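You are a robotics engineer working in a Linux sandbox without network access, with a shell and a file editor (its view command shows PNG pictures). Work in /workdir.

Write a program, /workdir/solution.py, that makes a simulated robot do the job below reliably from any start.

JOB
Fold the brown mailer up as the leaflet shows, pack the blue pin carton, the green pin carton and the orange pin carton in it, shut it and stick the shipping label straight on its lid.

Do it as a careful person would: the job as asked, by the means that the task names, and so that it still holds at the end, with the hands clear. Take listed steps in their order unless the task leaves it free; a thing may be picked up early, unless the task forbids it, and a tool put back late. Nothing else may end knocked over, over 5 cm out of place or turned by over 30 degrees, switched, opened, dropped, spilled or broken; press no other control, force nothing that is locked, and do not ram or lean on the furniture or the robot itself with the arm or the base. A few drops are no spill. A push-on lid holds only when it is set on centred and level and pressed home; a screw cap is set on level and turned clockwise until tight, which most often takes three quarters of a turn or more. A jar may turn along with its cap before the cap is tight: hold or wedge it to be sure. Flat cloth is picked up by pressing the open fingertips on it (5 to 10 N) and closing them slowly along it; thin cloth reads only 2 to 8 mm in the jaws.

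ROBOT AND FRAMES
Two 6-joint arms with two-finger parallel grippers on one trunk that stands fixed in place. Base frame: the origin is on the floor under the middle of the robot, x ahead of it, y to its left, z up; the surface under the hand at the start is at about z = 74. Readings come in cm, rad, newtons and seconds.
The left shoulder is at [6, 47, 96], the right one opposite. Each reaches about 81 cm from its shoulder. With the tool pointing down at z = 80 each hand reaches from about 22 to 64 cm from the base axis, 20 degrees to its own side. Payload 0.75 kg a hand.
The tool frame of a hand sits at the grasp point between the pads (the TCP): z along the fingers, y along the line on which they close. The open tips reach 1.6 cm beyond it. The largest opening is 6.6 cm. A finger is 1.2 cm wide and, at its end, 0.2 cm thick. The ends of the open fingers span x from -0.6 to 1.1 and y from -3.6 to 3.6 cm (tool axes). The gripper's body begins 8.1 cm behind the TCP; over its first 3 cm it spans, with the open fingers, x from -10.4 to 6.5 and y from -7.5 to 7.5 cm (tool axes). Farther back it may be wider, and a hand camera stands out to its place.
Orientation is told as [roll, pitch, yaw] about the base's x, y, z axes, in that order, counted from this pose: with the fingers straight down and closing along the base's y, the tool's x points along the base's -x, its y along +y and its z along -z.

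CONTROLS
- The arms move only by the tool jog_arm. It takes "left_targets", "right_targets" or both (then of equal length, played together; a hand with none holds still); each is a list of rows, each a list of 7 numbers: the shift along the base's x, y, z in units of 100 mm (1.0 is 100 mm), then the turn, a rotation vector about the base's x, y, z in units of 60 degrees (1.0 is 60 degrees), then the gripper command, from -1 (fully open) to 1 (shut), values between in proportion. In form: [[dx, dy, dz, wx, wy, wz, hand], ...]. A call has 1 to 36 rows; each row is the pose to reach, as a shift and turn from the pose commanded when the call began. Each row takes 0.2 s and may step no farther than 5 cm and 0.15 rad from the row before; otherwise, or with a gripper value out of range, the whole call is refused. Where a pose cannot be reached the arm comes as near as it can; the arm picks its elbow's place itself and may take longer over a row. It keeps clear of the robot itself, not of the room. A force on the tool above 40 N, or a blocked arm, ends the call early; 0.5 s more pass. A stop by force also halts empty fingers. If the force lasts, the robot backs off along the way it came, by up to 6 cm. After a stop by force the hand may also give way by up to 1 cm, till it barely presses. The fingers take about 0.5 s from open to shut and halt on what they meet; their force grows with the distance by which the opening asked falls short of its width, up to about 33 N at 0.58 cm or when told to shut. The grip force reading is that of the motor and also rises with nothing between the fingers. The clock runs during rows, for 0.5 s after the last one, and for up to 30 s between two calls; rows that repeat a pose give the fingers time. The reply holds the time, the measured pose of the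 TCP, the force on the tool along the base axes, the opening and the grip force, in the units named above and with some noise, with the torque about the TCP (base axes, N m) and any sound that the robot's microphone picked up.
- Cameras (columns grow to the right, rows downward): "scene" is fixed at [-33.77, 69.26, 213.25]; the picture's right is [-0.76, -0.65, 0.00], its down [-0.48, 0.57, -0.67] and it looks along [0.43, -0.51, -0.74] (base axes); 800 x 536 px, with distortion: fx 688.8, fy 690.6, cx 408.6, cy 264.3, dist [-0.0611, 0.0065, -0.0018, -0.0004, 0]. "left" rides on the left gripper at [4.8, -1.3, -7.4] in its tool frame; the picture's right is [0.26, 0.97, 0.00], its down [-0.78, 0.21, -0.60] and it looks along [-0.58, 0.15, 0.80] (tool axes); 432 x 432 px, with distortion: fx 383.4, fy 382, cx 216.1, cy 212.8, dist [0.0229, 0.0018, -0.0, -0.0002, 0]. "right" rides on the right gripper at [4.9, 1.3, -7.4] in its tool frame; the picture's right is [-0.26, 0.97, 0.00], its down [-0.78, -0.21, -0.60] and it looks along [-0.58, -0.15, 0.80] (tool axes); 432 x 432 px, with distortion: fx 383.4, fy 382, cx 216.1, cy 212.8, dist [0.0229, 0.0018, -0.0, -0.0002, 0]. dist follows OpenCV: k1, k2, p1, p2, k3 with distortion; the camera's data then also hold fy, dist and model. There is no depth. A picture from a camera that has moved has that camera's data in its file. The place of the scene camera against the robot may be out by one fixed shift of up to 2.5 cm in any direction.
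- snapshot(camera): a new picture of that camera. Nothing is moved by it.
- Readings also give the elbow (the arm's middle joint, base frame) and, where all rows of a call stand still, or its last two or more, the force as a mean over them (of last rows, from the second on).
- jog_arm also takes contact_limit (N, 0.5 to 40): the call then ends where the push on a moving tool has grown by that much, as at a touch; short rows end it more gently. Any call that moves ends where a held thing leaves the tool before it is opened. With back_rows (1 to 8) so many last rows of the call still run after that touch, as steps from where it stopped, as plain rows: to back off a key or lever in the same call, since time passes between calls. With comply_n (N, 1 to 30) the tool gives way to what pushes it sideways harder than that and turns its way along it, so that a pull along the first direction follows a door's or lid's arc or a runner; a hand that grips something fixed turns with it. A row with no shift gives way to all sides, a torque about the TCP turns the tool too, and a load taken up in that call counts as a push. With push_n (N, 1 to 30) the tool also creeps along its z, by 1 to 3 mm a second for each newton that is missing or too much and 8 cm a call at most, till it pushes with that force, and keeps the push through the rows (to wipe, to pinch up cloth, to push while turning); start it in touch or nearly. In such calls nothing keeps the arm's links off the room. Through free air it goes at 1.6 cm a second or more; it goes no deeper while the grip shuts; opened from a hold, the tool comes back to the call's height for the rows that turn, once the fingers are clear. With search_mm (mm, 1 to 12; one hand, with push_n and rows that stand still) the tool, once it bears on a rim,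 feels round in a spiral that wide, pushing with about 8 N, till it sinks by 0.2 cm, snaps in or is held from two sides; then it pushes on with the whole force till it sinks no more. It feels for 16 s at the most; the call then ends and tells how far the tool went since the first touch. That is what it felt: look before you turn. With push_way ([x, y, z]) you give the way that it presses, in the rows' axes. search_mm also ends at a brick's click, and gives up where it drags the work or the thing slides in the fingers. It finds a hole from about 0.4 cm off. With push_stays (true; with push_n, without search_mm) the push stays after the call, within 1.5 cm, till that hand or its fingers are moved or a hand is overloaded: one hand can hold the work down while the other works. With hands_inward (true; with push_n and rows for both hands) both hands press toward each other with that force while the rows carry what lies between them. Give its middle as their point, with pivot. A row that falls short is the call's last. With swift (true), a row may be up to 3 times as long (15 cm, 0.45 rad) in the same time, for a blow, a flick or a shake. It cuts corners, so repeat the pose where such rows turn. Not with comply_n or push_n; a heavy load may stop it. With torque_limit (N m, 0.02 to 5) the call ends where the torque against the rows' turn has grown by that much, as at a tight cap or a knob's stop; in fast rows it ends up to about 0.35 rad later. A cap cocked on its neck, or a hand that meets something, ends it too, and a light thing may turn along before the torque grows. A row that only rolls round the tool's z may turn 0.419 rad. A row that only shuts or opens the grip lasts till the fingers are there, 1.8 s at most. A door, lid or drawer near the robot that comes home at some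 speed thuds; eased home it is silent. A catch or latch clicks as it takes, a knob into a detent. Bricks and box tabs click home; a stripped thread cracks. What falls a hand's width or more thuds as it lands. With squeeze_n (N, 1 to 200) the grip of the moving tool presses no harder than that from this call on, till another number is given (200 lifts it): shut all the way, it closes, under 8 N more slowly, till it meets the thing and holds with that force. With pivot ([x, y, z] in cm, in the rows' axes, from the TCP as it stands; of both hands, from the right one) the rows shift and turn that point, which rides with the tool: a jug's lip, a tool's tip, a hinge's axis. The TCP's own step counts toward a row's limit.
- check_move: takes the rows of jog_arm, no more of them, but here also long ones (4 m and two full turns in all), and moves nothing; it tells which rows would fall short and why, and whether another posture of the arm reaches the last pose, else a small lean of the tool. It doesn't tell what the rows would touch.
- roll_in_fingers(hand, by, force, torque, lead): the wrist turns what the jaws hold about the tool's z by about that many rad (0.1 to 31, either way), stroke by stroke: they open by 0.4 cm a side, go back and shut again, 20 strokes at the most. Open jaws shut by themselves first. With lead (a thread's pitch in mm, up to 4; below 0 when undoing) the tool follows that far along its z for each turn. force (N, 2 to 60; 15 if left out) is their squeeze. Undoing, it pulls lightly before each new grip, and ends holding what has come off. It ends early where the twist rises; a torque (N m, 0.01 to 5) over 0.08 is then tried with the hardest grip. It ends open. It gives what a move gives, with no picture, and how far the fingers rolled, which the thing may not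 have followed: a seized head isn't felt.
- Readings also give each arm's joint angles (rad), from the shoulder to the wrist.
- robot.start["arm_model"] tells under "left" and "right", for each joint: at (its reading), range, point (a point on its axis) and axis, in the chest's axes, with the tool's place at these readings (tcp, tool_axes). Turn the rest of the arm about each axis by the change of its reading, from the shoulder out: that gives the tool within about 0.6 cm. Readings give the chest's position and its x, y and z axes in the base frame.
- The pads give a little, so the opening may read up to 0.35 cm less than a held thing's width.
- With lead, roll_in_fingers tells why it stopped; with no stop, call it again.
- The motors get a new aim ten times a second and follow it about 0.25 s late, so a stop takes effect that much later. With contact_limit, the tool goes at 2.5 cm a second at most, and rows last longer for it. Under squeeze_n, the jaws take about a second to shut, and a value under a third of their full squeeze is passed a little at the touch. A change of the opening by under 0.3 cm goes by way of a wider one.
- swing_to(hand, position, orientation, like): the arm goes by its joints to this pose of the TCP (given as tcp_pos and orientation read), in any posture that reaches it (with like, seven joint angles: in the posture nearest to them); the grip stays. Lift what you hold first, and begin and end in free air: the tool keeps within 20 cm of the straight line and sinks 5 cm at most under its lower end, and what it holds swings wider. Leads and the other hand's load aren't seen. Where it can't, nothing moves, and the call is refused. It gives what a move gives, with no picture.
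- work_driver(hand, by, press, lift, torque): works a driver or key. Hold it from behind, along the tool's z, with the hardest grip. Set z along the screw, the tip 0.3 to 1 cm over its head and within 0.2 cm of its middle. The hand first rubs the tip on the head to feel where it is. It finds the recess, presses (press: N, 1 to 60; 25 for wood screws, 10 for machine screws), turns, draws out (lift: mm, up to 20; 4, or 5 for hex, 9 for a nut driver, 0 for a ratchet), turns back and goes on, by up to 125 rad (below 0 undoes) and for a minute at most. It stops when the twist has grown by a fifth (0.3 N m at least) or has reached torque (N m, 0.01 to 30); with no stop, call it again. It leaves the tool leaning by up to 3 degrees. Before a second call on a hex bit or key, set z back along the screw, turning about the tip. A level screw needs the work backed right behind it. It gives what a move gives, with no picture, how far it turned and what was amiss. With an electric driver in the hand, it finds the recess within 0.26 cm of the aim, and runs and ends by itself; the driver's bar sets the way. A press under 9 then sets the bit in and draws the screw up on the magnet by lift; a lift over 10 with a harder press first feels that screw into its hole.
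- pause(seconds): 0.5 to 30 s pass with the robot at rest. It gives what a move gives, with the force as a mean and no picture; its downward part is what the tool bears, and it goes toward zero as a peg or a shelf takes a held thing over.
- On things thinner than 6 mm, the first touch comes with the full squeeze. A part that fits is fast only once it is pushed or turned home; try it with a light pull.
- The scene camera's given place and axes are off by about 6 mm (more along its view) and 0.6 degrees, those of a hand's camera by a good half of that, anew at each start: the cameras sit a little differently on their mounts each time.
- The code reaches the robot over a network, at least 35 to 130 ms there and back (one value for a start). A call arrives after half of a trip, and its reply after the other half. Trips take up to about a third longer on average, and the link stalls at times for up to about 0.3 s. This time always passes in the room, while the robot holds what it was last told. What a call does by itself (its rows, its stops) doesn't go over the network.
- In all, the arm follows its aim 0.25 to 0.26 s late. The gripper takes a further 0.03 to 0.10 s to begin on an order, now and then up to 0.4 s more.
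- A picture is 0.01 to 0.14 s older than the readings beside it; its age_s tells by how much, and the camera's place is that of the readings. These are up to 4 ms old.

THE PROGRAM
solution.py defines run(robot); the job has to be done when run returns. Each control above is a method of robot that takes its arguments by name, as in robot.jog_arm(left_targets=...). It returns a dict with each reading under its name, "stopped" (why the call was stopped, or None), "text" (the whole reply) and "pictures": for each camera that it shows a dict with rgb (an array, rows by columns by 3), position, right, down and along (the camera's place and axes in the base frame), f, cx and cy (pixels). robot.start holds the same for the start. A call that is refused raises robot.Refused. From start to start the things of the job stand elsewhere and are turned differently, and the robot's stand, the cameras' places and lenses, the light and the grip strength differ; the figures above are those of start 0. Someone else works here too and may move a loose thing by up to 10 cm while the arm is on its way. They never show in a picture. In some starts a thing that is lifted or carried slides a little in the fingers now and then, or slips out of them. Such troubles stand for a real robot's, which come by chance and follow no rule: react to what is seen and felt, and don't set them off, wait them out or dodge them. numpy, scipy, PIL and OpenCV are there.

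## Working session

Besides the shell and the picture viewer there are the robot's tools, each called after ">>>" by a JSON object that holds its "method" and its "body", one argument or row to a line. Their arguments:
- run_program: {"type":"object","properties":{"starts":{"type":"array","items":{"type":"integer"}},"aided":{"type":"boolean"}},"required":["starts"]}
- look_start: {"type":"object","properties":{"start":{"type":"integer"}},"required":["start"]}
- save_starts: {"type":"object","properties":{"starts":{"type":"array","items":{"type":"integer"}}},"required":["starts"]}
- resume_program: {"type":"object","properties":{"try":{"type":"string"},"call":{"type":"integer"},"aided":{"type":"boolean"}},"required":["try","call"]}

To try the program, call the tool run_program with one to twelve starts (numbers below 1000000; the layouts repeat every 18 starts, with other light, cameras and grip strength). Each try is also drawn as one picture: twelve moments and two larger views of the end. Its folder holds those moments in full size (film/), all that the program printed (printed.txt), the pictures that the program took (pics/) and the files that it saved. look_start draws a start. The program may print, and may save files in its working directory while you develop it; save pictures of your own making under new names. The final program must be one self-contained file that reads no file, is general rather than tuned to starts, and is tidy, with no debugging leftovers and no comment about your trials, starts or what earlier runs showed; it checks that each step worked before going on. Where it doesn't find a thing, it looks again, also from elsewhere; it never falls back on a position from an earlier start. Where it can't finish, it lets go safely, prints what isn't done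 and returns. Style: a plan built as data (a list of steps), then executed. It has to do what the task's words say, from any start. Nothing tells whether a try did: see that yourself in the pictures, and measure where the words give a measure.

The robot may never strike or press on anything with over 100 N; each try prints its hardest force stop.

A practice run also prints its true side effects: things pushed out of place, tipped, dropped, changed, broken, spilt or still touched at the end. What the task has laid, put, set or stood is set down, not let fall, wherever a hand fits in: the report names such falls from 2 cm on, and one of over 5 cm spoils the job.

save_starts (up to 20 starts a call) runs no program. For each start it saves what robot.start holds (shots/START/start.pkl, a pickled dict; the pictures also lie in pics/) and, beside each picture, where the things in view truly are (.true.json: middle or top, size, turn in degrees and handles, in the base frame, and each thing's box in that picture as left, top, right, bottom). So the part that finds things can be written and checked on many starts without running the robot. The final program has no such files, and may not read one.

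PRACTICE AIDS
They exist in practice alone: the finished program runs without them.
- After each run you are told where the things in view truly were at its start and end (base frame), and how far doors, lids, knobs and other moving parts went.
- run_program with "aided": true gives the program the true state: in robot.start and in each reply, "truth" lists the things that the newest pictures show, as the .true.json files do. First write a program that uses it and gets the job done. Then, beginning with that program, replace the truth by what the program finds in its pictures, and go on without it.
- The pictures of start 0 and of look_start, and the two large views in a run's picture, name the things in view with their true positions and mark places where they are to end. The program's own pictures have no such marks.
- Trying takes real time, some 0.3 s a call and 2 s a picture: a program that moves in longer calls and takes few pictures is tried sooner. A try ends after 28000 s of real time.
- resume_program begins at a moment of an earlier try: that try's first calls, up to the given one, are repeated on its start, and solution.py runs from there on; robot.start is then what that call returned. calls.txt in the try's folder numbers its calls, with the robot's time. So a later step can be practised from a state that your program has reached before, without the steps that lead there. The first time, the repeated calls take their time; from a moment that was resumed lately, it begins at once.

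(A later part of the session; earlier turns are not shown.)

```bash
cd /workdir/dev; cat job.py | head -520
```

```text
CARTON, LABEL, FEEDER_TOP = (15.6, 3.0, 1.6), (11.4, 7.6, 0.0), 81.5
COLOURS = ('blue', 'green', 'orange')
FLAP = 64

# Camera places, laid out for the left hand: eye, point looked at, and the azimuth of the picture's downward direction.
SURVEY = (((25, 56, 112), (36, 53, 74), 0), ((27, 44, 114), (41, 42, 74), 10), ((26, 26, 114), (42, 27, 74), 10), ((18, 15, 99), (42, 6, 74), -13),
          ((32, 15, 101), (42, 6, 74), -150), ((48, 14, 106), (33, 5, 74), -152), ((38, 20, 99), (33, 1, 74), -25),
          ((38, 35, 103), (37, 2, 74), 132), ((49, 9, 98), (32, 4, 74), 114))
SIGHTS = {'blank': (((-4, 19, 30), (7, 8, 0), -35), ((-7, 24, 26), (5, 4, 0), -55)),
          'flaps': (((-9, 29, 26), (4, 10, 0), -55), ((-7, 24, 26), (5, 4, 0), -55)),
          'tray': (((-9, 24, 24), (0, 6, 4), -65), ((-14, 18, 27), (0, 6, 4), -40)),
          'walls': (((0, 26, 26), (-3, 6, 4), -85), ((-9, 24, 24), (0, 6, 4), -65)),
          'lid': (((-13, 26, 24), (3, 4, 8), -55), ((-6, 30, 26), (2, 4, 8), -75)),
          'box': (((-5, 17, 28), (0, 1, 6), -70), ((-10, 14, 28), (0, 1, 6), -50))}


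class Job:
    """The robot and what is known of the things: the mailer's pose and creases, the cartons' poses and the label's."""

    def __init__(self, robot):
        self.robot, self.arms = robot, Arms(robot)
        self.cameras = {h: Camera(h, robot.start) for h in HANDS}
        self.tray, self.folds, self.lane, self.holder = None, {}, 0.0, None
        self.cartons, self.packed, self.label, self.table = {}, [], None, None

    def aimed(self, point, R, spot=TIP):
        return self.tray @ tip(point, R, spot)

    def toward(self, vector):
        return self.tray[:3, :3] @ vector

    def on_panel(self, name, folds):
        return self.tray @ panel_frames({**self.folds, **folds})[name]

    def view(self, hand, eye, target, down):
        z = unit(np.subtract(target, eye))
        x = unit(np.cross([cos(down), sin(down), 0], z))
        return mirror(hand, pose(eye, np.c_[x, np.cross(z, x), z]) @ inv(self.cameras['left'].mount))

    def snapshot(self, hand):
        return Picture(self.cameras[hand], self.robot.snapshot(camera=hand)['pictures'][hand])

    def photograph(self, **views):
        self.arms.go(free=True, hold=1, **{h: way(T, ZERO, 6.6) for h, T in views.items()})
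        return [self.snapshot(h) for h in views]

    def sight(self, hand, eye, target, down):
        """A view of the mailer, moved toward the hand's shoulder as far as the arm needs it."""
        for back in range(0, 21, 4):
            T = self.tray @ self.view(hand, np.add(eye, back * rz(-np.radians(SIDE[hand] * heading(self.tray))) @ [-0.6, 0.8, 0]), target, down)
            if roomy(hand, T):
                break
        return T

    def look(self, hands, sight='tray', expected=None):
        """Finds the mailer anew with these hands' cameras; expected gives the creases that have just been worked."""
        expected, pictures = expected or {}, []
        for view in SIGHTS[sight]:
            pictures += self.photograph(**{h: self.sight(h, *view) for h in hands})
            if self.locate(pictures, expected):
                return
        self.tray = search_mailer(pictures, {**self.folds, **expected}, self.tray[:3, 3], 13, heading(self.tray) + np.arange(-36, 37, 4))
        if not self.locate(pictures, expected):
            raise Trouble('the mailer does not look as it should')

    def locate(self, pictures, expected):
        hoped = {**self.folds, **expected}
        loose = {name: 10 if name in expected else 5 if abs(hoped.get(name, 0)) > 5 else 1.5 for name in NAMES}
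        fits = [fit_mailer(pictures, self.tray, hoped, loose)]
        if fits[0].flaw > 0.02:
            fits += [fit_mailer(pictures, self.tray, hoped, {name: 2 * doubt for name, doubt in loose.items()}, (56, 44, 32, 24, 16, 10, 6, 4, 3))]
            fits += [fit_mailer(pictures, self.tray, {**hoped, name: self.folds.get(name, 0)}, loose) for name in expected]
        fit = min(fits, key=lambda f: f.flaw)
        if fit.flaw > 0.06 or fit.matched < 30:
            return False
        self.tray, self.folds = level(*fit.tray[:2, 3], TABLE, heading(fit.tray)), fit.folds
        return True

    def require(self, crease, low, high=180):
        if not low <= self.folds[crease] <= high:
            raise Trouble(f'the {crease} crease stands at {self.folds[crease]:.0f} degrees')

    def has_card(self, hand):
        return 0.1 < self.arms.opening(hand) < 0.7

    def require_card(self, *hands):
        for hand in hands:
            if not self.has_card(hand):
                raise Trouble(f'the {hand} hand has missed the card')


def blend(x, table):
    return [np.interp(x, list(table), column) for column in zip(*table.values())]


def aside(hand):
    return pose([30, SIDE[hand] * 25, 95], slant(110, 10, 0, SIDE[hand]))


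def press(job, force, width, rise=5.0, **poses):
    arms = job.arms
    arms.go(free=True, **{h: way(shifted(T, rise * UP), ZERO, width) for h, T in poses.items()})
    arms.go(step=2, **{h: shifted(T, 0.6 * UP) for h, T in poses.items()})
    arms.settle(*poses)
    arms.go(step=0.4, **{h: way(T, -6 * UP) for h, T in poses.items()})
    arms.go(**{h: way(arms.at(h), -force * UP) for h in poses})


def lift_off(job, *hands, rise=8.0):
    job.arms.go(**{h: [way(None, ZERO), shifted(job.arms.aim[h], rise * UP)] for h in hands})


def bear_down(job, hand, force):
    arms = job.arms
    arms.go(step=0.4, **{hand: way(shifted(arms.aim[hand], -0.5 * UP), -8 * UP)})
    arms.go(**{hand: way(arms.at(hand), -force * UP)})
    if abs(force - arms.force(hand)[2]) > 4:
        arms.go(**{hand: way(None, -np.clip(2 * force - arms.force(hand)[2], 5, 33) * UP)})


# ---- Finding things and making room ----

def survey(job):
    """Looks the table over from many postures: finds the things, and the errors of the arms and cameras with them."""
    pictures = [p for view in SURVEY for p in job.photograph(**{h: job.view(h, *view) for h in HANDS})]
    own = {h: [p for p in pictures if p.camera.hand == h] for h in HANDS}
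    for hand, camera in job.cameras.items():
        camera.balance(own[hand])
    guess = search_mailer(pictures, {}, (31, -2), 24, range(-46, 47, 4))
    fit = fit_mailer(pictures, guess, {}, dict.fromkeys(NAMES, 0.1), (48, 40, 32, 24, 16, 10, 6, 4, 3, 3), leeway=4, calibrate=True)
    if fit.share < 0.6 or fit.matched < 400:
        raise Trouble('the flat mailer was not found')
    job.tray, job.folds = level(*fit.tray[:2, 3], TABLE, heading(fit.tray)), fit.folds
    job.arms.offset = {h: camera.error[:6] for h, camera in job.cameras.items()}
    job.arms.aim = {h: job.arms.at(h) for h in HANDS}
    job.table = np.max(mosaic(own['left'], (0, 0), (75, 80), 1.0, TABLE, lambda p: p.kinds['table']), 0) > 0.5
    job.cartons = {c: find_block(own['left'][:3], c, CARTON, (42, 35, TABLE + 0.8), 32) for c in COLOURS}
    job.label = find_block(own['right'][:3], 'label', LABEL, (44, -44, FEEDER_TOP), 24)
    for colour in COLOURS:
        if job.cartons[colour] is None:
            find_carton(job, colour)
    if job.label is None:
        find_label(job)
    feeder = apply(job.label, [[u, v, 0] for u in (-3.4, 8.6) for v in (-5.9, 5.9)])
    job.lane = float(np.clip(feeder[:, 1].max() + 36.3, 1.5, 12))


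def seek(job, hand, name, size, known, height):
    """Looks for a carton or the label where it was, and then all over the hand's side of the table."""
    s = SIDE[hand]
    spots = [] if known is None else [(known[0, 3], s * known[1, 3])] * 2
    for i, (x, y) in enumerate(spots + [(x, y) for y in (48, 32, 16, 0) for x in (30, 48)]):
        views = [job.view(hand, (x - back * cos(down), y - back * sin(down), height + 29), (x, y, height), down)
                 for back in (9, 15, 3, 21) for down in np.array([0, -30, 30, -60, -90]) - 45 * (i == 1)]
        picture = job.photograph(**{hand: next((T for T in views if roomy(hand, T)), aside(hand))})
        T = find_block(picture, name, size, (x, s * y, height), 16)
        if T is not None:
            return T
    raise Trouble(f'the {name}{" carton" * (name != "label")} was not found')


def find_carton(job, colour):
    job.cartons[colour] = seek(job, 'left', colour, CARTON, job.cartons[colour], TABLE + 0.8)


def find_label(job):
    job.label = seek(job, 'right', 'label', LABEL, job.label, FEEDER_TOP)


def carton_holds(leans):
    """The ways to hold a carton by its middle, as tool poses in its own frame, the most upright first."""
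    return [level(0, 0, 0, flip) @ tip([0, 0, -0.3], slant(180, lean, 0), np.array([0.3, 0, 1.6])) for lean in leans for flip in (0, 180)]


def handy(T):
    return roomy('left', T) and reachable('left', shifted(T, 9.5 * UP)) and abs(inverse('left', T)[5]) < 2.3


def carton_carry(now, spot):
    """A hold by which the hand can move a carton to the spot, and the tool's pose there."""
    for hold in carton_holds((0, 14, -10, 25, -25, 35, -35)):
        goal = min((spot @ level(0, 0, 0.1, flip) @ hold for flip in (0, 180)), key=lambda T: gap(T, now @ hold)[1])
        if handy(now @ hold) and handy(goal):
            return hold, goal
    return None


def carton_line(T):
    return apply(T, np.linspace(-6.5, 6.5, 8)[:, None] * U)[:, :2]


def plan_parking(job):
    """Places for the cartons on bare table, clear of each other and of the room that the folding takes."""
    swept = np.zeros(job.table.shape, np.uint8)
    blank = np.array([[u, v, 0] for u, v in ((-13, 16), (-6, 28), (6, 28), (21, 17), (31, 9), (0, 0))])
    for t in np.linspace(0, 1, 5):
        cv2.fillConvexPoly(swept, np.round(apply(between(job.tray, level(32, job.lane, TABLE), t), blank)[:, 1::-1]).astype(np.int32), 1)
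    cv2.fillConvexPoly(swept, np.array([[0, 18], [job.lane + 29, 18], [job.lane + 29, 57], [job.lane + 23, 66], [0, 66]], np.int32), 1)
    room, edge = (cv2.distanceTransform(m.astype(np.uint8), cv2.DIST_L2, 5) for m in (1 - swept, job.table))

    def margin(distances, T):
        return distances[tuple(np.clip(np.round(carton_line(T)).astype(int), 0, np.subtract(room.shape, 1)).T)].min()

    def good(T):
        return margin(room, T) > 2.5 and any(handy(T @ hold) for hold in carton_holds((0, 14, -10)))

    def apart(A, B):
        return np.linalg.norm(carton_line(A)[:, None] - carton_line(B), axis=2).min() > 6.3
    spots = [level(x, y, TABLE + 0.8, yaw) for x in range(24, 58, 2) for y in range(30, 68, 2) for yaw in (0, 30, -30, 90)]
    spots = [T for T in spots if margin(edge, T) > 3 and good(T)]

    def place(colours, taken):
        if not colours:
            return []
        now = job.cartons[colours[0]]
        nearest = sorted(spots, key=lambda T: gap(T, now)[0] + 5 * abs(sin(heading(T) - heading(now))))
        free = [T for T in nearest if all(apart(T, other) for other in taken + [job.cartons[c] for c in colours[1:]])]
        for T in ([now] if good(now) else []) + free[:6] + free[6::12]:
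            rest = place(colours[1:], taken + [T]) if T is now or carton_carry(now, T) else None
            if rest is not None:
                return [(colours[0], T)] * (T is not now) + rest
        return None
    moves = place(sorted(COLOURS, key=lambda c: -job.cartons[c][1, 3]), [])
    if moves is None:
        raise Trouble('there is no room for the cartons')
    return moves


def grasp_carton(job, colour, hold):
    """Makes sure from close above that the carton still lies where it was seen, and grips it."""
    arms, seen = job.arms, job.cartons[colour]
    arms.go(free=True, hold=1, left=way(shifted(seen @ hold, 7 * UP), ZERO, 6.6))
    now, found, share = fit_block([job.snapshot('left')], colour, CARTON, seen, (20, 14, 10, 6, 4))
    if found < 0.12 or share < 0.55 or gap(now, seen)[0] > 1.5:
        raise Trouble(f'the {colour} carton has moved')
    arms.go(left=way(shifted(now @ hold, 3 * UP), None, 5.5))
    arms.settle('left')
    arms.go(step=1.5, hold=3, left=[now @ hold, way(None, None, 0.0)])
    require_carton(job)
    return arms.aim['left']


def require_carton(job):
    if not 1.3 < job.arms.opening('left') < 3.4:
        raise Trouble('the carton is not in the hand')


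def make_room(job):
    """Moves the cartons that lie where the mailer is to be folded."""
    arms = job.arms
    for _ in range(7):
        moves = plan_parking(job)
        if not moves:
            return
        colour, spot = moves[0]
        was = job.cartons[colour]
        find_carton(job, colour)
        now = job.cartons[colour]
        if gap(was, now)[0] > 2:
            continue
        carry = carton_carry(now, spot)
        if carry is None:
            continue
        grip, goal = grasp_carton(job, colour, carry[0]), carry[1]
        arms.go(hold=1, left=[way(shifted(grip, 2.6 * UP), 3 * UP), shifted(goal, 2.6 * UP), shifted(goal, UP), way(goal, -2 * UP)])
        require_carton(job)
        job.cartons[colour] = spot
        arms.go(left=[way(None, ZERO, 5.0), way(), shifted(goal, 6 * UP)])
    raise Trouble('the cartons are still in the way')


# ---- Folding the tray ----

def blank_hold(job, hand, goal):
    """A place to press on the flat blank, in its frame, that the hand can follow to the goal."""
    s = SIDE[hand]
    for lean, (u, v), azimuth in itertools.product((20, 32, 42), ((0, 13.5), (9, 13), (-3, 16), (3, 22)), (90, 115, 65, 140)):
        hold = tip([u, s * v, CARD], slant(azimuth, lean, azimuth - 180, s), np.array([1.0, 0, 1.6]))
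        if all(roomy(hand, shifted(T @ hold, rise * UP)) for T in (job.tray, goal) for rise in (0, 8)):
            return hold
    raise Trouble('the mailer is out of reach')


def place_blank(job):
    """Slides the flat blank to where both hands can work on it."""
    goal = level(32, job.lane, TABLE)
    job.look(HANDS, 'blank')
    for _ in range(3):
        if gap(job.tray, goal)[0] < 1.3 and abs(heading(job.tray)) < 4:
            return
        holds = {h: blank_hold(job, h, goal) for h in HANDS}
        press(job, 10, 4.0, **{h: job.tray @ hold for h, hold in holds.items()})
        paths = {h: [between(job.tray, goal, t) @ inv(job.tray) @ job.arms.aim[h] for t in np.linspace(0, 1, 5)] for h in HANDS}
        job.arms.go(step=1.5, angle=0.06, **{h: [way(B, 4 * unit(B[:3, 3] - A[:3, 3]) - 10 * UP) for A, B in zip(p, p[1:])] + [way(None, -10 * UP)]
                                             for h, p in paths.items()})
        job.tray = goal
        lift_off(job, *HANDS)
        job.look(HANDS, 'blank')
    raise Trouble('the mailer has not slid into place')


def flap_angle(job, hand):
    return job.folds[hand + ' top'] + job.folds[hand + ' inner']


def squeeze_flaps(job):
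    """Presses on the edges of both side flaps at once, so that they buckle up at their inner creases."""
    arms, floor = job.arms, dict.fromkeys(HANDS, 0.0)
    flat = [h for h in HANDS if flap_angle(job, h) < 7]

    def finger(hand, a, out=0.0, up=0.0, thrust=0.0, down=0.0):
        s, outer, lean = SIDE[hand], 0, np.interp(a, (40, 75), (20, 8))
        if hand not in flat:
            a, outer, lean, down = max(a, flap_angle(job, hand)), job.folds[hand + ' outer'], 3, 0
            up -= min(1.2, 7.27 * sin(a) - 0.3)
        point = [0.5, s * (10.82 + 7.9 * cos(outer) + 7.27 * cos(a + outer) + out), 7.9 * sin(outer) + 7.27 * sin(a + outer) + up + floor[hand]]
        return way(job.aimed(point, slant(90, lean, 0, s), TIP + [0, s * 3.3, 0]), job.toward([0, -s * thrust * cos(a), -thrust * sin(a) - down]), 6.6)
    arms.go(free=True, **{h: finger(h, 0, 0.8, 6) for h in HANDS})
    arms.go(step=2, **{h: finger(h, 0, 0.8, 0.6) for h in HANDS})
    arms.settle(*HANDS, within=0.2)
    arms.go(step=0.4, **{h: finger(h, 0, 0.8, down=4) for h in HANDS})
    floor.update({h: (arms.at(h) - arms.aim[h])[2, 3] for h in flat})
    arms.go(step=0.3, hold=1, **{h: [finger(h, 0, 0.8, down=0.5), finger(h, 0, thrust=13, down=0.5)] for h in HANDS})
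    arms.go(step=0.4, **{h: [finger(h, 0, thrust=14, down=-1), finger(h, 14, thrust=19, down=-1)] for h in HANDS})
    for stage in (((25, 22), (36, 22), (47, 21)), ((57, 18), (67, 15), (77, 12))):
        firm = (arms.force('left') - arms.force('right')) @ job.toward(V) > 14
        arms.go(step=0.9, **{h: [finger(h, a, thrust=force if firm else 4) for a, force in stage] for h in HANDS})
    arms.go(step=2, **{h: [finger(h, 72, 0.5, 0.3), finger(h, 72, 7.5, 0.5), finger(h, 72, 7.5, 4)] for h in HANDS})
    job.look(HANDS, 'flaps', {h + ' inner': 32 for h in HANDS})
    for hand in HANDS:
        if flap_angle(job, hand) < 17:
            raise Trouble(f'the {hand} flap has not come up')


def pinch_flaps(job, hands, u, lean):
    """Scoops each raised side flap up with the outer finger and pinches it."""
    def path(hand):
        s = SIDE[hand]
        along, normal = -np.array([0, s * cos(FLAP), sin(FLAP)]), np.array([0, sin(FLAP), -s * cos(FLAP)])
        R = turn(normal * np.radians(lean)) @ tool(along, normal)
        outside = [job.aimed([u, s * v, z], R, TIP + [0, s * 3.3, 0]) for v, z in ((27.2, 6), (27.0, 1.2))]
        near, grip = (job.tray @ pose([u, s * 18.7, 0.15] - r * along + s * out * normal, R) for r, out in ((5.1, 1.0), (4.8, 0)))
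        return [way(outside[0], ZERO, 6.6), outside[1], near, way(grip, None, 2.0), way(None, None, 0.0)]
    job.arms.go(free=True, **{h: path(h)[0] for h in hands})
    job.arms.go(step=2, angle=0.14, hold=2, **{h: path(h)[1:] for h in hands})
    job.require_card(*hands)
    job.folds.update({h + ' inner': FLAP for h in hands})


def drop_flap(job, hand):
    job.arms.go(**{hand: [way(None, ZERO, 3.0), way(None, None, 6.0), job.arms.aim[hand] @ pose([0, 0, -7])]})
    job.folds[hand + ' inner'] = 32


def tilted(tray, angle):
    """The mailer tipped up about the crease of its back wall."""
    R = ry(np.radians(angle))
    return tray @ pose(5.65 * U - R @ (5.65 * U), R)


def start_back(job, angle=55):
    """Rocks the blank over the back wall's crease, so that the table bends it; the right hand keeps hold."""
    arms = job.arms
    pinch_flaps(job, HANDS, 3.7, -3)
    grips = {h: inv(job.tray) @ arms.aim[h] for h in HANDS}

    def at(hand, a):
        return way(tilted(job.tray, a) @ grips[hand], job.toward([2, 0, -7] if a > 0 else [0, 0, -2]))
    arms.go(step=2, angle=0.1, hold=6, **{h: [at(h, a) for a in np.linspace(0, angle, 6)] for h in HANDS})
    arms.go(step=2, angle=0.13, **{h: [at(h, a) for a in np.linspace(angle, 0, 5)[1:]] for h in HANDS})
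    drop_flap(job, 'left')
    job.holder = 'right'
    bear_down(job, 'right', 12)
    job.look(['left'], 'flaps', {'back': 21, 'left inner': 32})
    job.require('back', 12)


def behind_back(job, hand, a, r=20.0, v=7.0, off=0.7):
    """The shut fingertips behind the back wall or the lid, r from the wall's crease, when that is bent so far."""
    s = SIDE[hand]
    high = blend(a, {30: (95, 63, -90), 60: (100, 75, -90), 90: (88, 73, -90), 120: (70, 68, -80)})
    R = slant(*blend(r, {5.8: (60, 30, -30), 13: (52, 42, -45), 20: high}), s)
    return job.aimed([5.65 + r * cos(a) + off * sin(a), s * v, 0.15 + r * sin(a) - off * cos(a)], R)


def crease_back(job):
    """Lifts the back wall by the lid and presses it far over, so that it springs back to upright."""
    arms, start = job.arms, min(job.folds['back'] - 2, 70)
    arms.go(free=True, left=way(shifted(behind_back(job, 'left', start, 22.6, 15.5, 5.5), 6 * UP), ZERO, 0.0))
    arms.go(left=[behind_back(job, 'left', start, 22.6, v, 5.5) for v in (12, 7.3)])
    arms.go(step=3, left=[behind_back(job, 'left', a, 22.6, 7.3) for a in np.linspace(start, 118, 9)])
    arms.go(step=2.5, left=[behind_back(job, 'left', 120, 13, 5), behind_back(job, 'left', 125, 5.8, 2, 0.5)])
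    arms.go(step=1, hold=1, left=[way(behind_back(job, 'left', a, 5.8, 2, 0.4), job.toward([-force * sin(a), 0, force * cos(a)]))
                                  for a, force in ((140, 9.5), (155, 14), (161, 14))])
    arms.pause(3.5)
    arms.go(step=2.5, left=[way(behind_back(job, 'left', 125, 5.8, 2), ZERO), behind_back(job, 'left', 112, 13, 5), behind_back(job, 'left', 100),
                            behind_back(job, 'left', 75), behind_back(job, 'left', 75, v=22)])
    job.look(['left'], 'tray', {'back': 83, **{h + ' back ear': -9 for h in HANDS}})
    job.require('back', 72)


def wall_grip(tray, hand, a, r=5.0, lean=10.0, v=8.0):
    """The jaws round the front wall, which is bent up so far."""
    s = SIDE[hand]
    normal = np.array([sin(a), 0, cos(a)])
    R = turn(normal * np.radians(-s * lean)) @ tool([cos(a), 0, -sin(a)], s * normal)
    return tray @ pose([-5.65 - r * cos(a), s * v, 0.15 + r * sin(a)], R)


def take_front(job, tilt=47):
    """The right hand tips the mailer up, the left one takes the front wall and bends it up against the table."""
    arms = job.arms
    if job.holder is None:
        job.look(HANDS)
        pinch_flaps(job, ['right'], 3.7, -3)
    flat, goal = job.tray, level(43.5, job.lane, TABLE)
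    grip, raised = inv(flat) @ arms.aim['right'], tilted(flat, tilt)
    rocking = [shifted(tilted(flat, a) @ grip, 0.4 * UP) for a in np.linspace(0, tilt, 5)]
    arms.go(free=True, left=way(wall_grip(tilted(flat, tilt + 12), 'left', 0, 13), None, 6.6), right=way(None, ZERO))
    arms.go(step=2, angle=0.1, right=rocking)
    arms.go(step=2, hold=2, left=[wall_grip(raised, 'left', 0, 10), wall_grip(raised, 'left', 0), way(None, None, 2.0), way(None, None, 0.0)])
    if not job.has_card('left'):
        arms.go(left=[way(None, None, 4.0), wall_grip(tilted(flat, tilt + 12), 'left', 0, 13)])
        arms.go(right=rocking[::-1])
        drop_flap(job, 'right')
        job.holder = None
        raise Trouble('the left hand has missed the front wall')
    drop_flap(job, 'right')
    job.holder = 'left'
    path = [wall_grip(tilted(between(flat, goal, t), tilt * k), 'left', a) for t, k, a in ((0.4, 0.75, 20), (0.8, 0.4, 45), (1, 0.1, 75))]
    arms.go(step=2, left=path, right=[way(), way(), shifted(arms.aim['right'], [0, -3, 6])])
    job.tray = goal
    arms.go(step=1, hold=8, left=[way(wall_grip(goal, 'left', 90), -5 * UP), wall_grip(goal, 'left', 104)])
    arms.go(step=1, left=wall_grip(goal, 'left', 90))
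    bear_down(job, 'left', 14)
    job.look(['right'], 'tray', {'front': 87, 'back': job.folds['back'] - 12, 'right inner': 32})
    job.require('front', 70)


def upright(job, gain, limit):
    """The turn about its foot, in the mailer's frame, that sets the front wall upright."""
    foot, R = np.array([-5.65, 0, 0.15]), ry(np.radians(np.clip(gain * (86 - job.folds['front']), -limit, limit)))
    return pose(foot - R @ foot, R)


def shift_tray(job, x, y, force):
    """The hand that holds the front wall slides the mailer there, and bears down on it with this force."""
    arms, hand = job.arms, job.holder
    goal = level(x, job.lane if y is None else y, TABLE)
    arms.go(step=1.5, **{hand: [way(arms.at(hand), -3 * UP), goal @ upright(job, 1, 6) @ inv(job.tray) @ arms.at(hand)]})
    job.tray = goal
    if force:
        bear_down(job, hand, force)
        job.look([OTHER[hand]])


def release_wall(job):
    arms, hand = job.arms, job.holder
    arms.go(**{hand: [way(None, ZERO), way(None, None, 3.0), way(), arms.aim[hand] @ pose([0, 0, -7])]})
    arms.go(free=True, **{hand: aside(hand)})
    job.holder = None


def take_wall(job, hand):
    arms = job.arms
    job.look([hand])
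    grip = wall_grip(job.tray, hand, job.folds['front'] + 2, 5.0, 14, 6.0)
    arms.go(free=True, **{hand: [way(shifted(grip, job.toward([-2, SIDE[hand] * 4, 7])), ZERO, 3.5), shifted(grip, 5.5 * UP)]})
    arms.go(step=2, hold=2, **{hand: [grip, way(None, None, 0.0)]})
    job.require_card(hand)
    job.holder = hand
    job.look([OTHER[hand]])


# For each bend of an ear: the tool's azimuth, lean and roll, and the fingertip's height and distance from the crease.
EAR_WAYS = {
    'back': {-30: (77, 52, 104, 2.8, 4.4), 10: (86, 50, 106, 3.0, 4.4), 35: (94, 47, 109, 3.1, 4.4), 55: (101, 44, 112, 3.1, 4.3), 75: (103, 38, 123, 3.3, 4.3),
             95: (107, 41, 138, 3.3, 4.3), 115: (107, 51, 198, 3.4, 4.3), 135: (110, 53, 208, 3.2, 4.3), 155: (111, 55, 215, 2.9, 4.2)},
    'front': {-28: (105, 50, 135, 3.6, 4.3), 90: (96, 48, 135, 3.6, 4.3), 155: (80, 54, 135, 3.6, 4.3)}}


def fold_ear(job, hand, wall):
    """Sweeps the ear far in with the shut fingers, so that it springs back to a right angle."""
    arms, s, name = job.arms, SIDE[hand], f'{hand} {wall} ear'

    def finger(a, up=0.0):
        *lean, h, r = blend(a, EAR_WAYS[wall])
        point = [(5.65 + h) * (1 if wall == 'back' else -1), s * (10.49 + r * cos(a) + 0.6 * sin(a)), 0.15 + r * sin(a) - 0.6 * cos(a)]
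        return job.aimed(apply(panel_frames(job.folds)[wall], point) + [0, s * 0.015 * max(-a, 0), up], slant(*lean, s))
    start = finger(-50 if wall == 'back' else -28)
    outside = shifted(start, job.toward([0, s * 2, 4]))
    arms.go(free=True, **{hand: [way(shifted(outside, job.toward([0, s * 2, 6])), ZERO, 0.0), outside]})
    arms.go(step=2, **{hand: start})
    arms.go(step=1.3, hold=6, **{hand: [finger(a) for a in (-25, -5, 15, 35, 55, 75, 95, 115, 135, 155, 168)]})
    arms.go(step=1.5, **{hand: [finger(135), finger(115), finger(95), finger(72, 0.5)]})
    arms.go(**{hand: shifted(arms.aim[hand], job.toward([-1, s * 6, 7]))})
    job.look([hand], 'tray', {name: 86})
    job.require(name, 65)


def raise_side(job, hand):
    """Lifts the side wall to upright by its flap, which starts its crease, and lets it sink back half way."""
    arms, s = job.arms, SIDE[hand]

    def grip(outer, flap, r, lean=12, width=0.0):
        along, normal = -np.array([0, s * cos(flap), sin(flap)]), np.array([0, sin(flap), -s * cos(flap)])
        hinge = np.array([-3.5, s * (10.82 + 7.31 * cos(outer)), 0.15 + 7.31 * sin(outer)])
        R = turn(normal * np.radians(-lean)) @ tool(along, normal)
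        return way(job.aimed(hinge - r * along, R, TIP + [0, s * max(width - 0.3, 0) / 2, 0]), None, width)
    pinch_flaps(job, [hand], -3.0, 0)
    arms.go(step=1.5, hold=2, **{hand: [grip(25, 64, 3.8, 3), grip(55, 70, 3.9, 5), grip(88, 82, 3.9)]})
    arms.go(step=2, **{hand: [grip(56, 76, 3.9), grip(50, 74, 3.9, 12, 3.0), grip(48, 72, 9.5, 12, 4.0)]})
    job.folds.update({hand + ' outer': 39, hand + ' inner': 24})


def square_walls(job, hand):
    """Nudges the back wall and turns the front wall upright, so that the side wall can close over their ears."""
    arms, holder = job.arms, job.holder
```

```bash
cd /workdir/dev; sed -n 520,816p job.py
```

```text
    arms, holder = job.arms, job.holder
    arms.go(free=True, **{hand: [way(shifted(arms.aim[hand], job.toward([-3, SIDE[hand] * 10, 1])), ZERO, 0.0), behind_back(job, hand, 62, v=24)]})
    arms.go(**{hand: [behind_back(job, hand, a) for a in (62, 80, 97, 97, 70)] + [behind_back(job, hand, 70, v=24)]})
    job.look([hand], 'walls', {'back': 85, hand + ' outer': 39, hand + ' inner': 24})
    job.require(hand + ' outer', 25)
    if abs(job.folds['front'] - 85.5) > 2:
        arms.go(hold=1, **{holder: job.tray @ upright(job, 0.75, 7) @ inv(job.tray) @ arms.aim[holder]})
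        job.look([hand], 'walls')


# For each bend of the side flap: the tool's lean outward and backward, and the outer fingertip's depth and place along the wall.
CALIPER = {65: (50, 10, 2.3, -2.0), 80: (40, 11, 2.3, -2.0), 95: (26, 15, 2.3, -1.8), 110: (20, 17, 2.5, -1.5),
           130: (15, 22, 3.1, -1.0), 160: (8, 26, 3.1, -0.4), 180: (0, 28, 3.1, 0)}


def caliper(job, hand, bend, width=None, out=0.0, up=0.0, steeper=0.0):
    """The jaws astride the side wall's top, one tip on the outer wall and one on the flap, which is bent in so far."""
    s = SIDE[hand]
    lean, back, depth, u = blend(bend, CALIPER)
    R = rx(-s * np.radians(lean - steeper)) @ ry(-np.radians(back)) @ DOWN
    if width is None:
        width = min((depth * sin(bend) + 0.33 + np.interp(bend, (65, 180), (0, 0.6))) / -cos(bend + lean), 6.6)
    return way(job.aimed([u, s * (11.0 + out), 7.5 - depth + up], R, TIP + [0, s * width / 2, 0]), None, width)


def astride(job, hand, lean, slack=0.0, down=0.0, reach=1.3, up=0.0):
    """The inner pad across the side wall's top edge and the outer fingertip against the wall."""
    s = SIDE[hand]
    R = rx(-s * np.radians(lean)) @ ry(-np.radians(np.interp(lean, (0, 55), (26, 8)))) @ DOWN
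    apart = (0.95 + reach * sin(abs(lean))) / cos(lean)
    T = job.aimed([-0.5, s * 10.0, 7.7 + up], R, TIP - [0, s * (apart + max(slack, 0)) / 2, reach])
    return way(T, job.toward([0, -s * down * lean / 160, -down]), max(apart + slack, 0.0))


def roll_side(job, hand):
    """Rolls the side wall over the ears and squeezes its flap down inside."""
    arms = job.arms
    arms.go(free=True, **{hand: caliper(job, hand, 65, 1, 12.5, 6.5, 10)})
    arms.go(step=2, **{hand: [caliper(job, hand, 65, *k) for k in ((1, 11, 1, 10), (1, 8, -2.0, 4), (3, 5.5, -1.6), (6.6, 3.5, -1.0))]})
    for stage in ((65,), (80, 95), (110, 130), (145, 160)):
        arms.go(step=1.2, **{hand: [caliper(job, hand, bend) for bend in stage]})
    arms.options = {'squeeze_n': 24}
    arms.go(step=1, hold=3, **{hand: [astride(job, hand, 10, 0.6, reach=2.6), astride(job, hand, 10, -2, 4, 2.6)]})
    arms.go(step=0.3, angle=0.05, hold=2, **{hand: [astride(job, hand, 8, -2, 26, 2.8), astride(job, hand, 0, -2, 30, 3.6)]})
    thickness = arms.opening(hand)
    arms.options = {'squeeze_n': 200}
    arms.go(**{hand: [astride(job, hand, 0, -2, 0, 3.6), astride(job, hand, 0, 1.5, 0, 3.6)]})
    job.folds.update({hand + ' outer': 90, hand + ' top': 70, hand + ' inner': 105})
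    if not 0.6 < thickness < 1.6:
        raise Trouble(f'the {hand} wall has not closed')


def bear_on(job, hand, stages):
    """Presses stage by stage, each from where the hand has got to; tells whether the tabs were heard to click."""
    arms, slip = job.arms, np.zeros(3)
    for stage in stages:
        arms.go(step=0.5, angle=0.09, hold=1, **{hand: [way(shifted(T, slip), *rest) for T, *rest in (astride(job, hand, *k) for k in stage)]})
        slip += arms.at(hand)[:3, 3] - arms.aim[hand][:3, 3]
        if 'click' in arms.reply['text']:
            return True
    return False


def lock_side(job, hand):
    """Flattens the side wall's top and pushes the flap down till its tabs click into the base."""
    arms = job.arms
    arms.go(step=1.2, **{hand: [astride(job, hand, 15, 1.5, reach=2.2, up=0.3), astride(job, hand, 40, 1.5, up=1.0),
                                astride(job, hand, 63, 0.6, reach=1.0, up=1.3), astride(job, hand, 63, -0.5, 3, 1.0, 0.8)]})
    locked = bear_on(job, hand, ([(63, -0.5, 12, 1.0, 0.3), (62, 0.3, 30, 1.0)], [(57, 0.3, 33, 1.0)], [(52, 0.2, 33, 1.0)], [(47, 0.1, 32, 1.0)]))
    arms.go(step=1.2, **{hand: [astride(job, hand, 47, 0.8, 0, 1.0, 0.3), astride(job, hand, 20, 1.5, 0, 2.2), astride(job, hand, 3, 1.3, 0, 3.2)]})
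    if not locked:
        arms.options = {'squeeze_n': 24}
        arms.go(hold=4, **{hand: astride(job, hand, 3, -2, 0, 3.2)})
        locked = bear_on(job, hand, [[(lean, -2, down, 3.2)] for lean, down in ((6, 24), (2, 29), (6, 31), (0, 33), (5, 34), (-2, 34), (8, 34))])
    arms.options = {'squeeze_n': 200}
    arms.go(**{hand: [way(None, ZERO), way(None, None, 3.0), way(), astride(job, hand, 0, 2, up=5)]})
    if not locked:
        raise Trouble(f'the {hand} wall has not clicked home')
    job.folds.update({hand + ' top': 80, hand + ' inner': 100})
    job.look([hand])


# ---- Packing ----

def pack_carton(job):
    """Sets the next carton down in the tray, on those that are in it already."""
    arms = job.arms
    colour = min((c for c in COLOURS if c not in job.packed), key=lambda c: job.cartons[c][1, 3])
    job.look(['left'])
    find_carton(job, colour)
    now, rest = job.cartons[colour], CARD + 0.85 + CARTON[2] * len(job.packed)
    holds = [hold for hold in carton_holds((14, 0, -10)) if handy(now @ hold) and gap(now @ hold, level(0, 0, 0, -90) @ carton_holds([0])[0])[1] < 2.4]
    if not holds:
        raise Trouble(f'the {colour} carton is out of reach')

    def spot(u, v, z):
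        return job.tray @ pose([u, v, z], ry(-np.radians(3))) @ level(0, 0, 0, -90 if holds[0][0, 0] < 0 else 90) @ holds[0]
    grip = grasp_carton(job, colour, holds[0])
    arms.go(left=[way(shifted(grip, 2.6 * UP), 3 * UP), spot(-4, 26, 3.5), spot(-4, 22, 10.3), spot(-3, 0, 10.3), spot(-0.9, 0, 9.8)])
    require_carton(job)
    arms.settle('left')
    arms.go(step=1.5, left=[spot(-0.7, 0, rest + 0.5), way(spot(-0.7, 0, rest), -2 * UP)])
    arms.go(step=2, left=[way(None, ZERO, 3.6), way(), spot(-0.9, 0, 9), spot(-4, 6, 11)])
    job.packed.append(colour)


# ---- Shutting ----

def fold_tuck(job):
    """Takes the tuck flap, starts the lid's crease with it and then folds it over."""
    arms = job.arms

    def grip(lid, a, back=0.0):
        R = tool([-cos(65), -sin(65), 0], UP)
        return job.on_panel('tuck', {'lid': lid, 'tuck': a}) @ pose(np.array([28.2, 8.0, 0.15]) - back * R[:, 2], R)
    job.look(['left'], 'lid')
    lid, tuck = job.folds['lid'], job.folds['tuck']
    arms.go(free=True, left=[way(shifted(grip(lid, tuck, 7), [-4, 4, 0]), ZERO, 5.0), grip(lid, tuck, 7)])
    arms.go(step=2, hold=2, left=[grip(lid, tuck), way(None, None, 1.5), way(None, None, 0.0)])
    job.require_card('left')
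    arms.go(step=1.5, hold=2, left=[way(grip(b, 0), -5 * UP) for b in (15, 30, 45)])
    arms.go(step=2, left=[grip(b, 0) for b in (25, 5, -8)])
    arms.go(step=1.5, left=[way(grip(-3, a), ZERO) for a in range(20, 121, 20)])
    arms.go(step=2, left=[grip(-3, 95), grip(-3, 72), way(None, None, 4.0), way(), grip(0, 68, 7)])
    job.look(HANDS, 'lid', {'tuck': 54, 'lid': 5})
    job.require('tuck', 35)


def start_wings(job):
    """Pinches both wings of the lid and starts their creases."""
    arms = job.arms

    def grip(hand, a, back=0.0, by=ZERO):
        R = tool([-sin(68), -cos(68), 0], -UP)
        T = job.on_panel(hand + ' wing', {hand + ' wing': a}) @ mirror(hand, pose(np.array([18.8, 14.5, 0.15]) - back * R[:, 2], R))
        return shifted(T, job.toward(np.multiply(by, [1, SIDE[hand], 1])))
    now = {h: job.folds[h + ' wing'] for h in HANDS}
    arms.go(free=True, **{h: [way(grip(h, now[h], 6, [0, 8, 2]), ZERO, 5.0), grip(h, now[h], 1, [0, 5, 1])] for h in HANDS})
    arms.go(step=2, hold=2, **{h: [grip(h, now[h]), way(None, None, 1.5), way(None, None, 0.0)] for h in HANDS})
    job.require_card(*HANDS)
    arms.go(step=1.5, **{h: [grip(h, a) for a in (20, 40, 60)] for h in HANDS})
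    arms.go(step=2, **{h: [grip(h, 35), way(None, None, 4.5), way(), grip(h, 30, 1, [-2, 5, 1])] for h in HANDS})
    job.look(HANDS, 'lid', {h + ' wing': 28 for h in HANDS})
    for hand in HANDS:
        job.require(hand + ' wing', 12)


def guide_wings(job):
    """Holds the wings bent in while tipping the lid forward, till they stand inside the side walls."""
    arms, now = job.arms, job.folds['lid']

    def vee(hand, a, lid, clear=0.0, off=0.15, r=3.3):
        steep, askew = blend(a + lid, {30: (33, 14), 110: (21, 13), 160: (19, 22)})
        R = tool([-sin(steep), -cos(askew) * cos(steep), sin(askew) * cos(steep)], [0, sin(askew), cos(askew)])
        point = np.array([20, 9.7 + r * cos(a) + off * sin(a), 0.15 + r * sin(a) - off * cos(a)])
        width = np.clip((point[2] + clear) / R[2, 1], 0, 6.6)
        return way(job.on_panel('lid', {'lid': lid}) @ mirror(hand, tip(point, R, TIP + [0, width / 2, 0])), None, width)
    arms.go(free=True, **{h: vee(h, -15, now, 3, 0.5, 9) for h in HANDS})
    arms.go(step=1.5, **{h: [vee(h, -5, now, 3, 0.8, 4)] + [vee(h, a, now, c) for a, c in ((30, 2), (65, 1.5), (90, 1), (110, 0.3))] for h in HANDS})
    arms.go(step=1.2, hold=2, **{h: [vee(h, 110, lid) for lid in (12, 25, 38, 52)] for h in HANDS})
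    arms.go(step=1.5, **{h: [vee(h, 95, 42, 1.0), vee(h, 80, 36, 2.5, 3), vee(h, 60, 32, 2.5, 7)] for h in HANDS})
    job.look(HANDS, 'lid', {'lid': 29, **{h + ' wing': 88 for h in HANDS}})
    for hand in HANDS:
        job.require(hand + ' wing', 75)


def shut_lid(job):
    """With one fingertip on the lid and one on the tuck flap, steers the flap in behind the front wall and presses the lid home."""
    arms, now = job.arms, job.folds['lid']

    def spot(name, lid, tuck, u, off):
        return apply(panel_frames({**job.folds, 'lid': lid, 'tuck': tuck})[name], [u, 3.0, -off])

    def vee(lid, tuck, off=0.0, r=3.8):
        A, B = spot('lid', lid, tuck, 20.4, off), spot('tuck', lid, tuck, 23.88 + r, off)
        y = unit(A - B)
        z = turn(-y * np.radians(np.interp(lid + tuck, (100, 180), (38, 0)))) @ np.cross(-y, V)
        return way(job.aimed((A + B) / 2, tool(z * -np.sign(z[2]), y)), None, min(np.linalg.norm(B - A), 6.6))

    def on_lid(lid, off=0.0, force=0.0):
        return way(job.aimed(spot('lid', lid, 0, 22.3, off), ry(-np.radians(12)) @ rz(np.pi / 2) @ DOWN, TIP + [0, 0.5, 0]), -force * UP, 1.0)
    arms.go(free=True, left=way(shifted(vee(now, 64, 0.8)[0], [0, 4, 6]), ZERO, 6.6), right=aside('right'))
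    arms.go(step=1.5, left=[vee(now, 64, 0.8), vee(38, 70), vee(42, 90), vee(46, 122)])
    arms.go(step=1, left=[vee(55, 122), vee(63, 120)])
    arms.go(step=1, left=[vee(68, 105, r=2.0), vee(73, 98, 0.2, 0.2)])
    arms.go(step=0.6, hold=2, left=[on_lid(78), on_lid(90, force=5), on_lid(92, force=16)])
    arms.go(step=1, left=[on_lid(90), on_lid(90, 7)])
    job.look(HANDS, 'box', {'lid': 90, 'tuck': 90})
    job.require('lid', 84)


# ---- Labelling ----

def label_grip(label, azimuth=75, elevation=25, back=0.0):
    """The jaws on the label's near right corner."""
    R = tool([cos(azimuth) * cos(elevation), sin(azimuth) * cos(elevation), -sin(elevation)], UP)
    return label @ tip(np.array([-4.5, -2.2, 0]) - back * R[:, 2] * [1, 1, 0], R)


def take_label(job):
    """Pinches the corner of the label that stands out from the feeder and peels it off."""
    arms = job.arms
    find_label(job)
    label = job.label
    slants = [(75, 25), (80, 25), (80, 32), (80, 40), (85, 45), (70, 45)]
    lean = next((k for k in slants if all(roomy('right', label_grip(label, *k, back)) for back in (0, 4))), slants[-1])
    arms.go(free=True, right=[way(shifted(label_grip(label, *lean, 4), 8 * UP), ZERO, 3.0), label_grip(label, *lean, 4)])
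    arms.settle('right')
    arms.go(step=1.5, hold=2, right=[label_grip(label, *lean), way(None, None, 1.2), way(None, None, 0.0)])
    arms.go(step=0.7, right=[label_grip(label @ pose(by), *lean) for by in ([-1, 0, 3], [-2, 0, 9])])


def lid_middle(job):
    return job.tray @ pose([0.1, 0, 7.5])


def label_on_lid(job):
    """The label's pose against the middle of the lid, as the left camera sees both."""
    pictures = []
    for view in SIGHTS['box']:
        pictures += job.photograph(left=job.sight('left', *view))
        job.locate(pictures, {})
        found = find_block(pictures, 'label', LABEL, lid_middle(job)[:3, 3] + 0.15 * UP, 6)
        if found is not None:
            return inv(lid_middle(job)) @ found
    raise Trouble('the label is not on the lid')


def lay_label(job):
    """Lays the label on the lid, shifts it till it lies straight and in the middle, pins it there and lets go."""
    arms, aim = job.arms, lid_middle(job)
    arms.go(right=[label_grip(level(40, -28, 92)), label_grip(aim @ pose([2.0, 2.2, 8]))])
    arms.settle('right')
    arms.go(step=0.7, right=[label_grip(aim @ pose(by)) for by in ([2.0, 2.2, 6], [1.1, 1.3, 4.5], [0.45, 0.6, 3], [0, 0, 1])])
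    for _ in range(4):
        off = label_on_lid(job)
        if np.linalg.norm(off[:2, 3]) < 0.4 and abs(heading(off)) < 1.5:
            break
        aim = lid_middle(job) @ inv(level(*off[:2, 3], 0, heading(off))) @ inv(lid_middle(job)) @ aim
        arms.go(step=0.5, angle=0.05, right=label_grip(aim @ pose(UP)))
    press(job, 10, 4.0, left=lid_middle(job) @ tip([2.0, 2.0, 0], slant(100, 25, 90)))
    arms.go(step=0.5, right=[way(label_grip(aim @ pose(1.4 * UP)), None, 1.2), way(), label_grip(aim @ pose(1.2 * UP), back=4)])
    arms.go(right=label_grip(aim @ pose(5 * UP), back=10))
    arms.go(free=True, right=aside('right'))
    lift_off(job, 'left', rise=2)


def stick_label(job):
    """Presses the label down all over, from its middle outward."""
    arms = job.arms

    def dab(u, width, up, force=0.0):
        return way(lid_middle(job) @ tip([u, 0, up], slant(180, 8, 0)), -force * UP, width)
    arms.go(free=True, left=dab(0, 2.2, 2))
    for width in (2.2, 6.0):
        arms.go(step=1.2, left=[w for u in (0, -1.6, -3.2, -4.8, 1.6, 3.2, 4.8) for w in (dab(u, width, 1.0), dab(u, width, 0, 9), way(), dab(u, width, 1.0))])
    lift_off(job, 'left')
    off = label_on_lid(job)
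    if abs(heading(off)) > 8:
        raise Trouble('the label is askew')


def stand_clear(job):
    job.arms.go(free=True, **{h: way(aside(h), ZERO, 6.6) for h in HANDS})


# ---- The plan ----

def side_steps(hand):
    return [(fold_ear, hand, 'back'), (fold_ear, hand, 'front'), (raise_side, hand), (square_walls, hand), (roll_side, hand), (lock_side, hand)]


PLAN = [(survey,), (make_room,), (place_blank,), (squeeze_flaps,), (start_back,), (crease_back,), (take_front,),
        (shift_tray, 42, None, 25), *side_steps('right'), (shift_tray, 38, 0, 0), (release_wall,), (take_wall, 'right'),
        (shift_tray, 42, -2, 25), *side_steps('left'), (shift_tray, 37.5, 2.5, 0), (release_wall,),
        (pack_carton,), (pack_carton,), (pack_carton,), (fold_tuck,), (start_wings,), (guide_wings,), (shut_lid,),
        (take_label,), (lay_label,), (stick_label,), (stand_clear,)]


def recover(job):
    """Backs the hands off from what they were doing; one that holds the mailer stays."""
    arms = job.arms
    free = [h for h in HANDS if h != job.holder]
    arms.options = {'squeeze_n': 200}
    arms.go(hold=1, **{h: way(arms.at(h), ZERO, min(arms.opening(h) + 2.5, 6.6)) for h in free})
    arms.go(**{h: shifted(arms.aim[h], 6 * UP - 5 * arms.aim[h][:3, 2]) for h in free})


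def carry_out(job, action, *args):
    for _ in range(3):
        try:
            action(job, *args)
            return True
        except (Trouble, job.robot.Refused) as trouble:
            print(f'{action.__name__}: {trouble}')
            recover(job)
    return False
```

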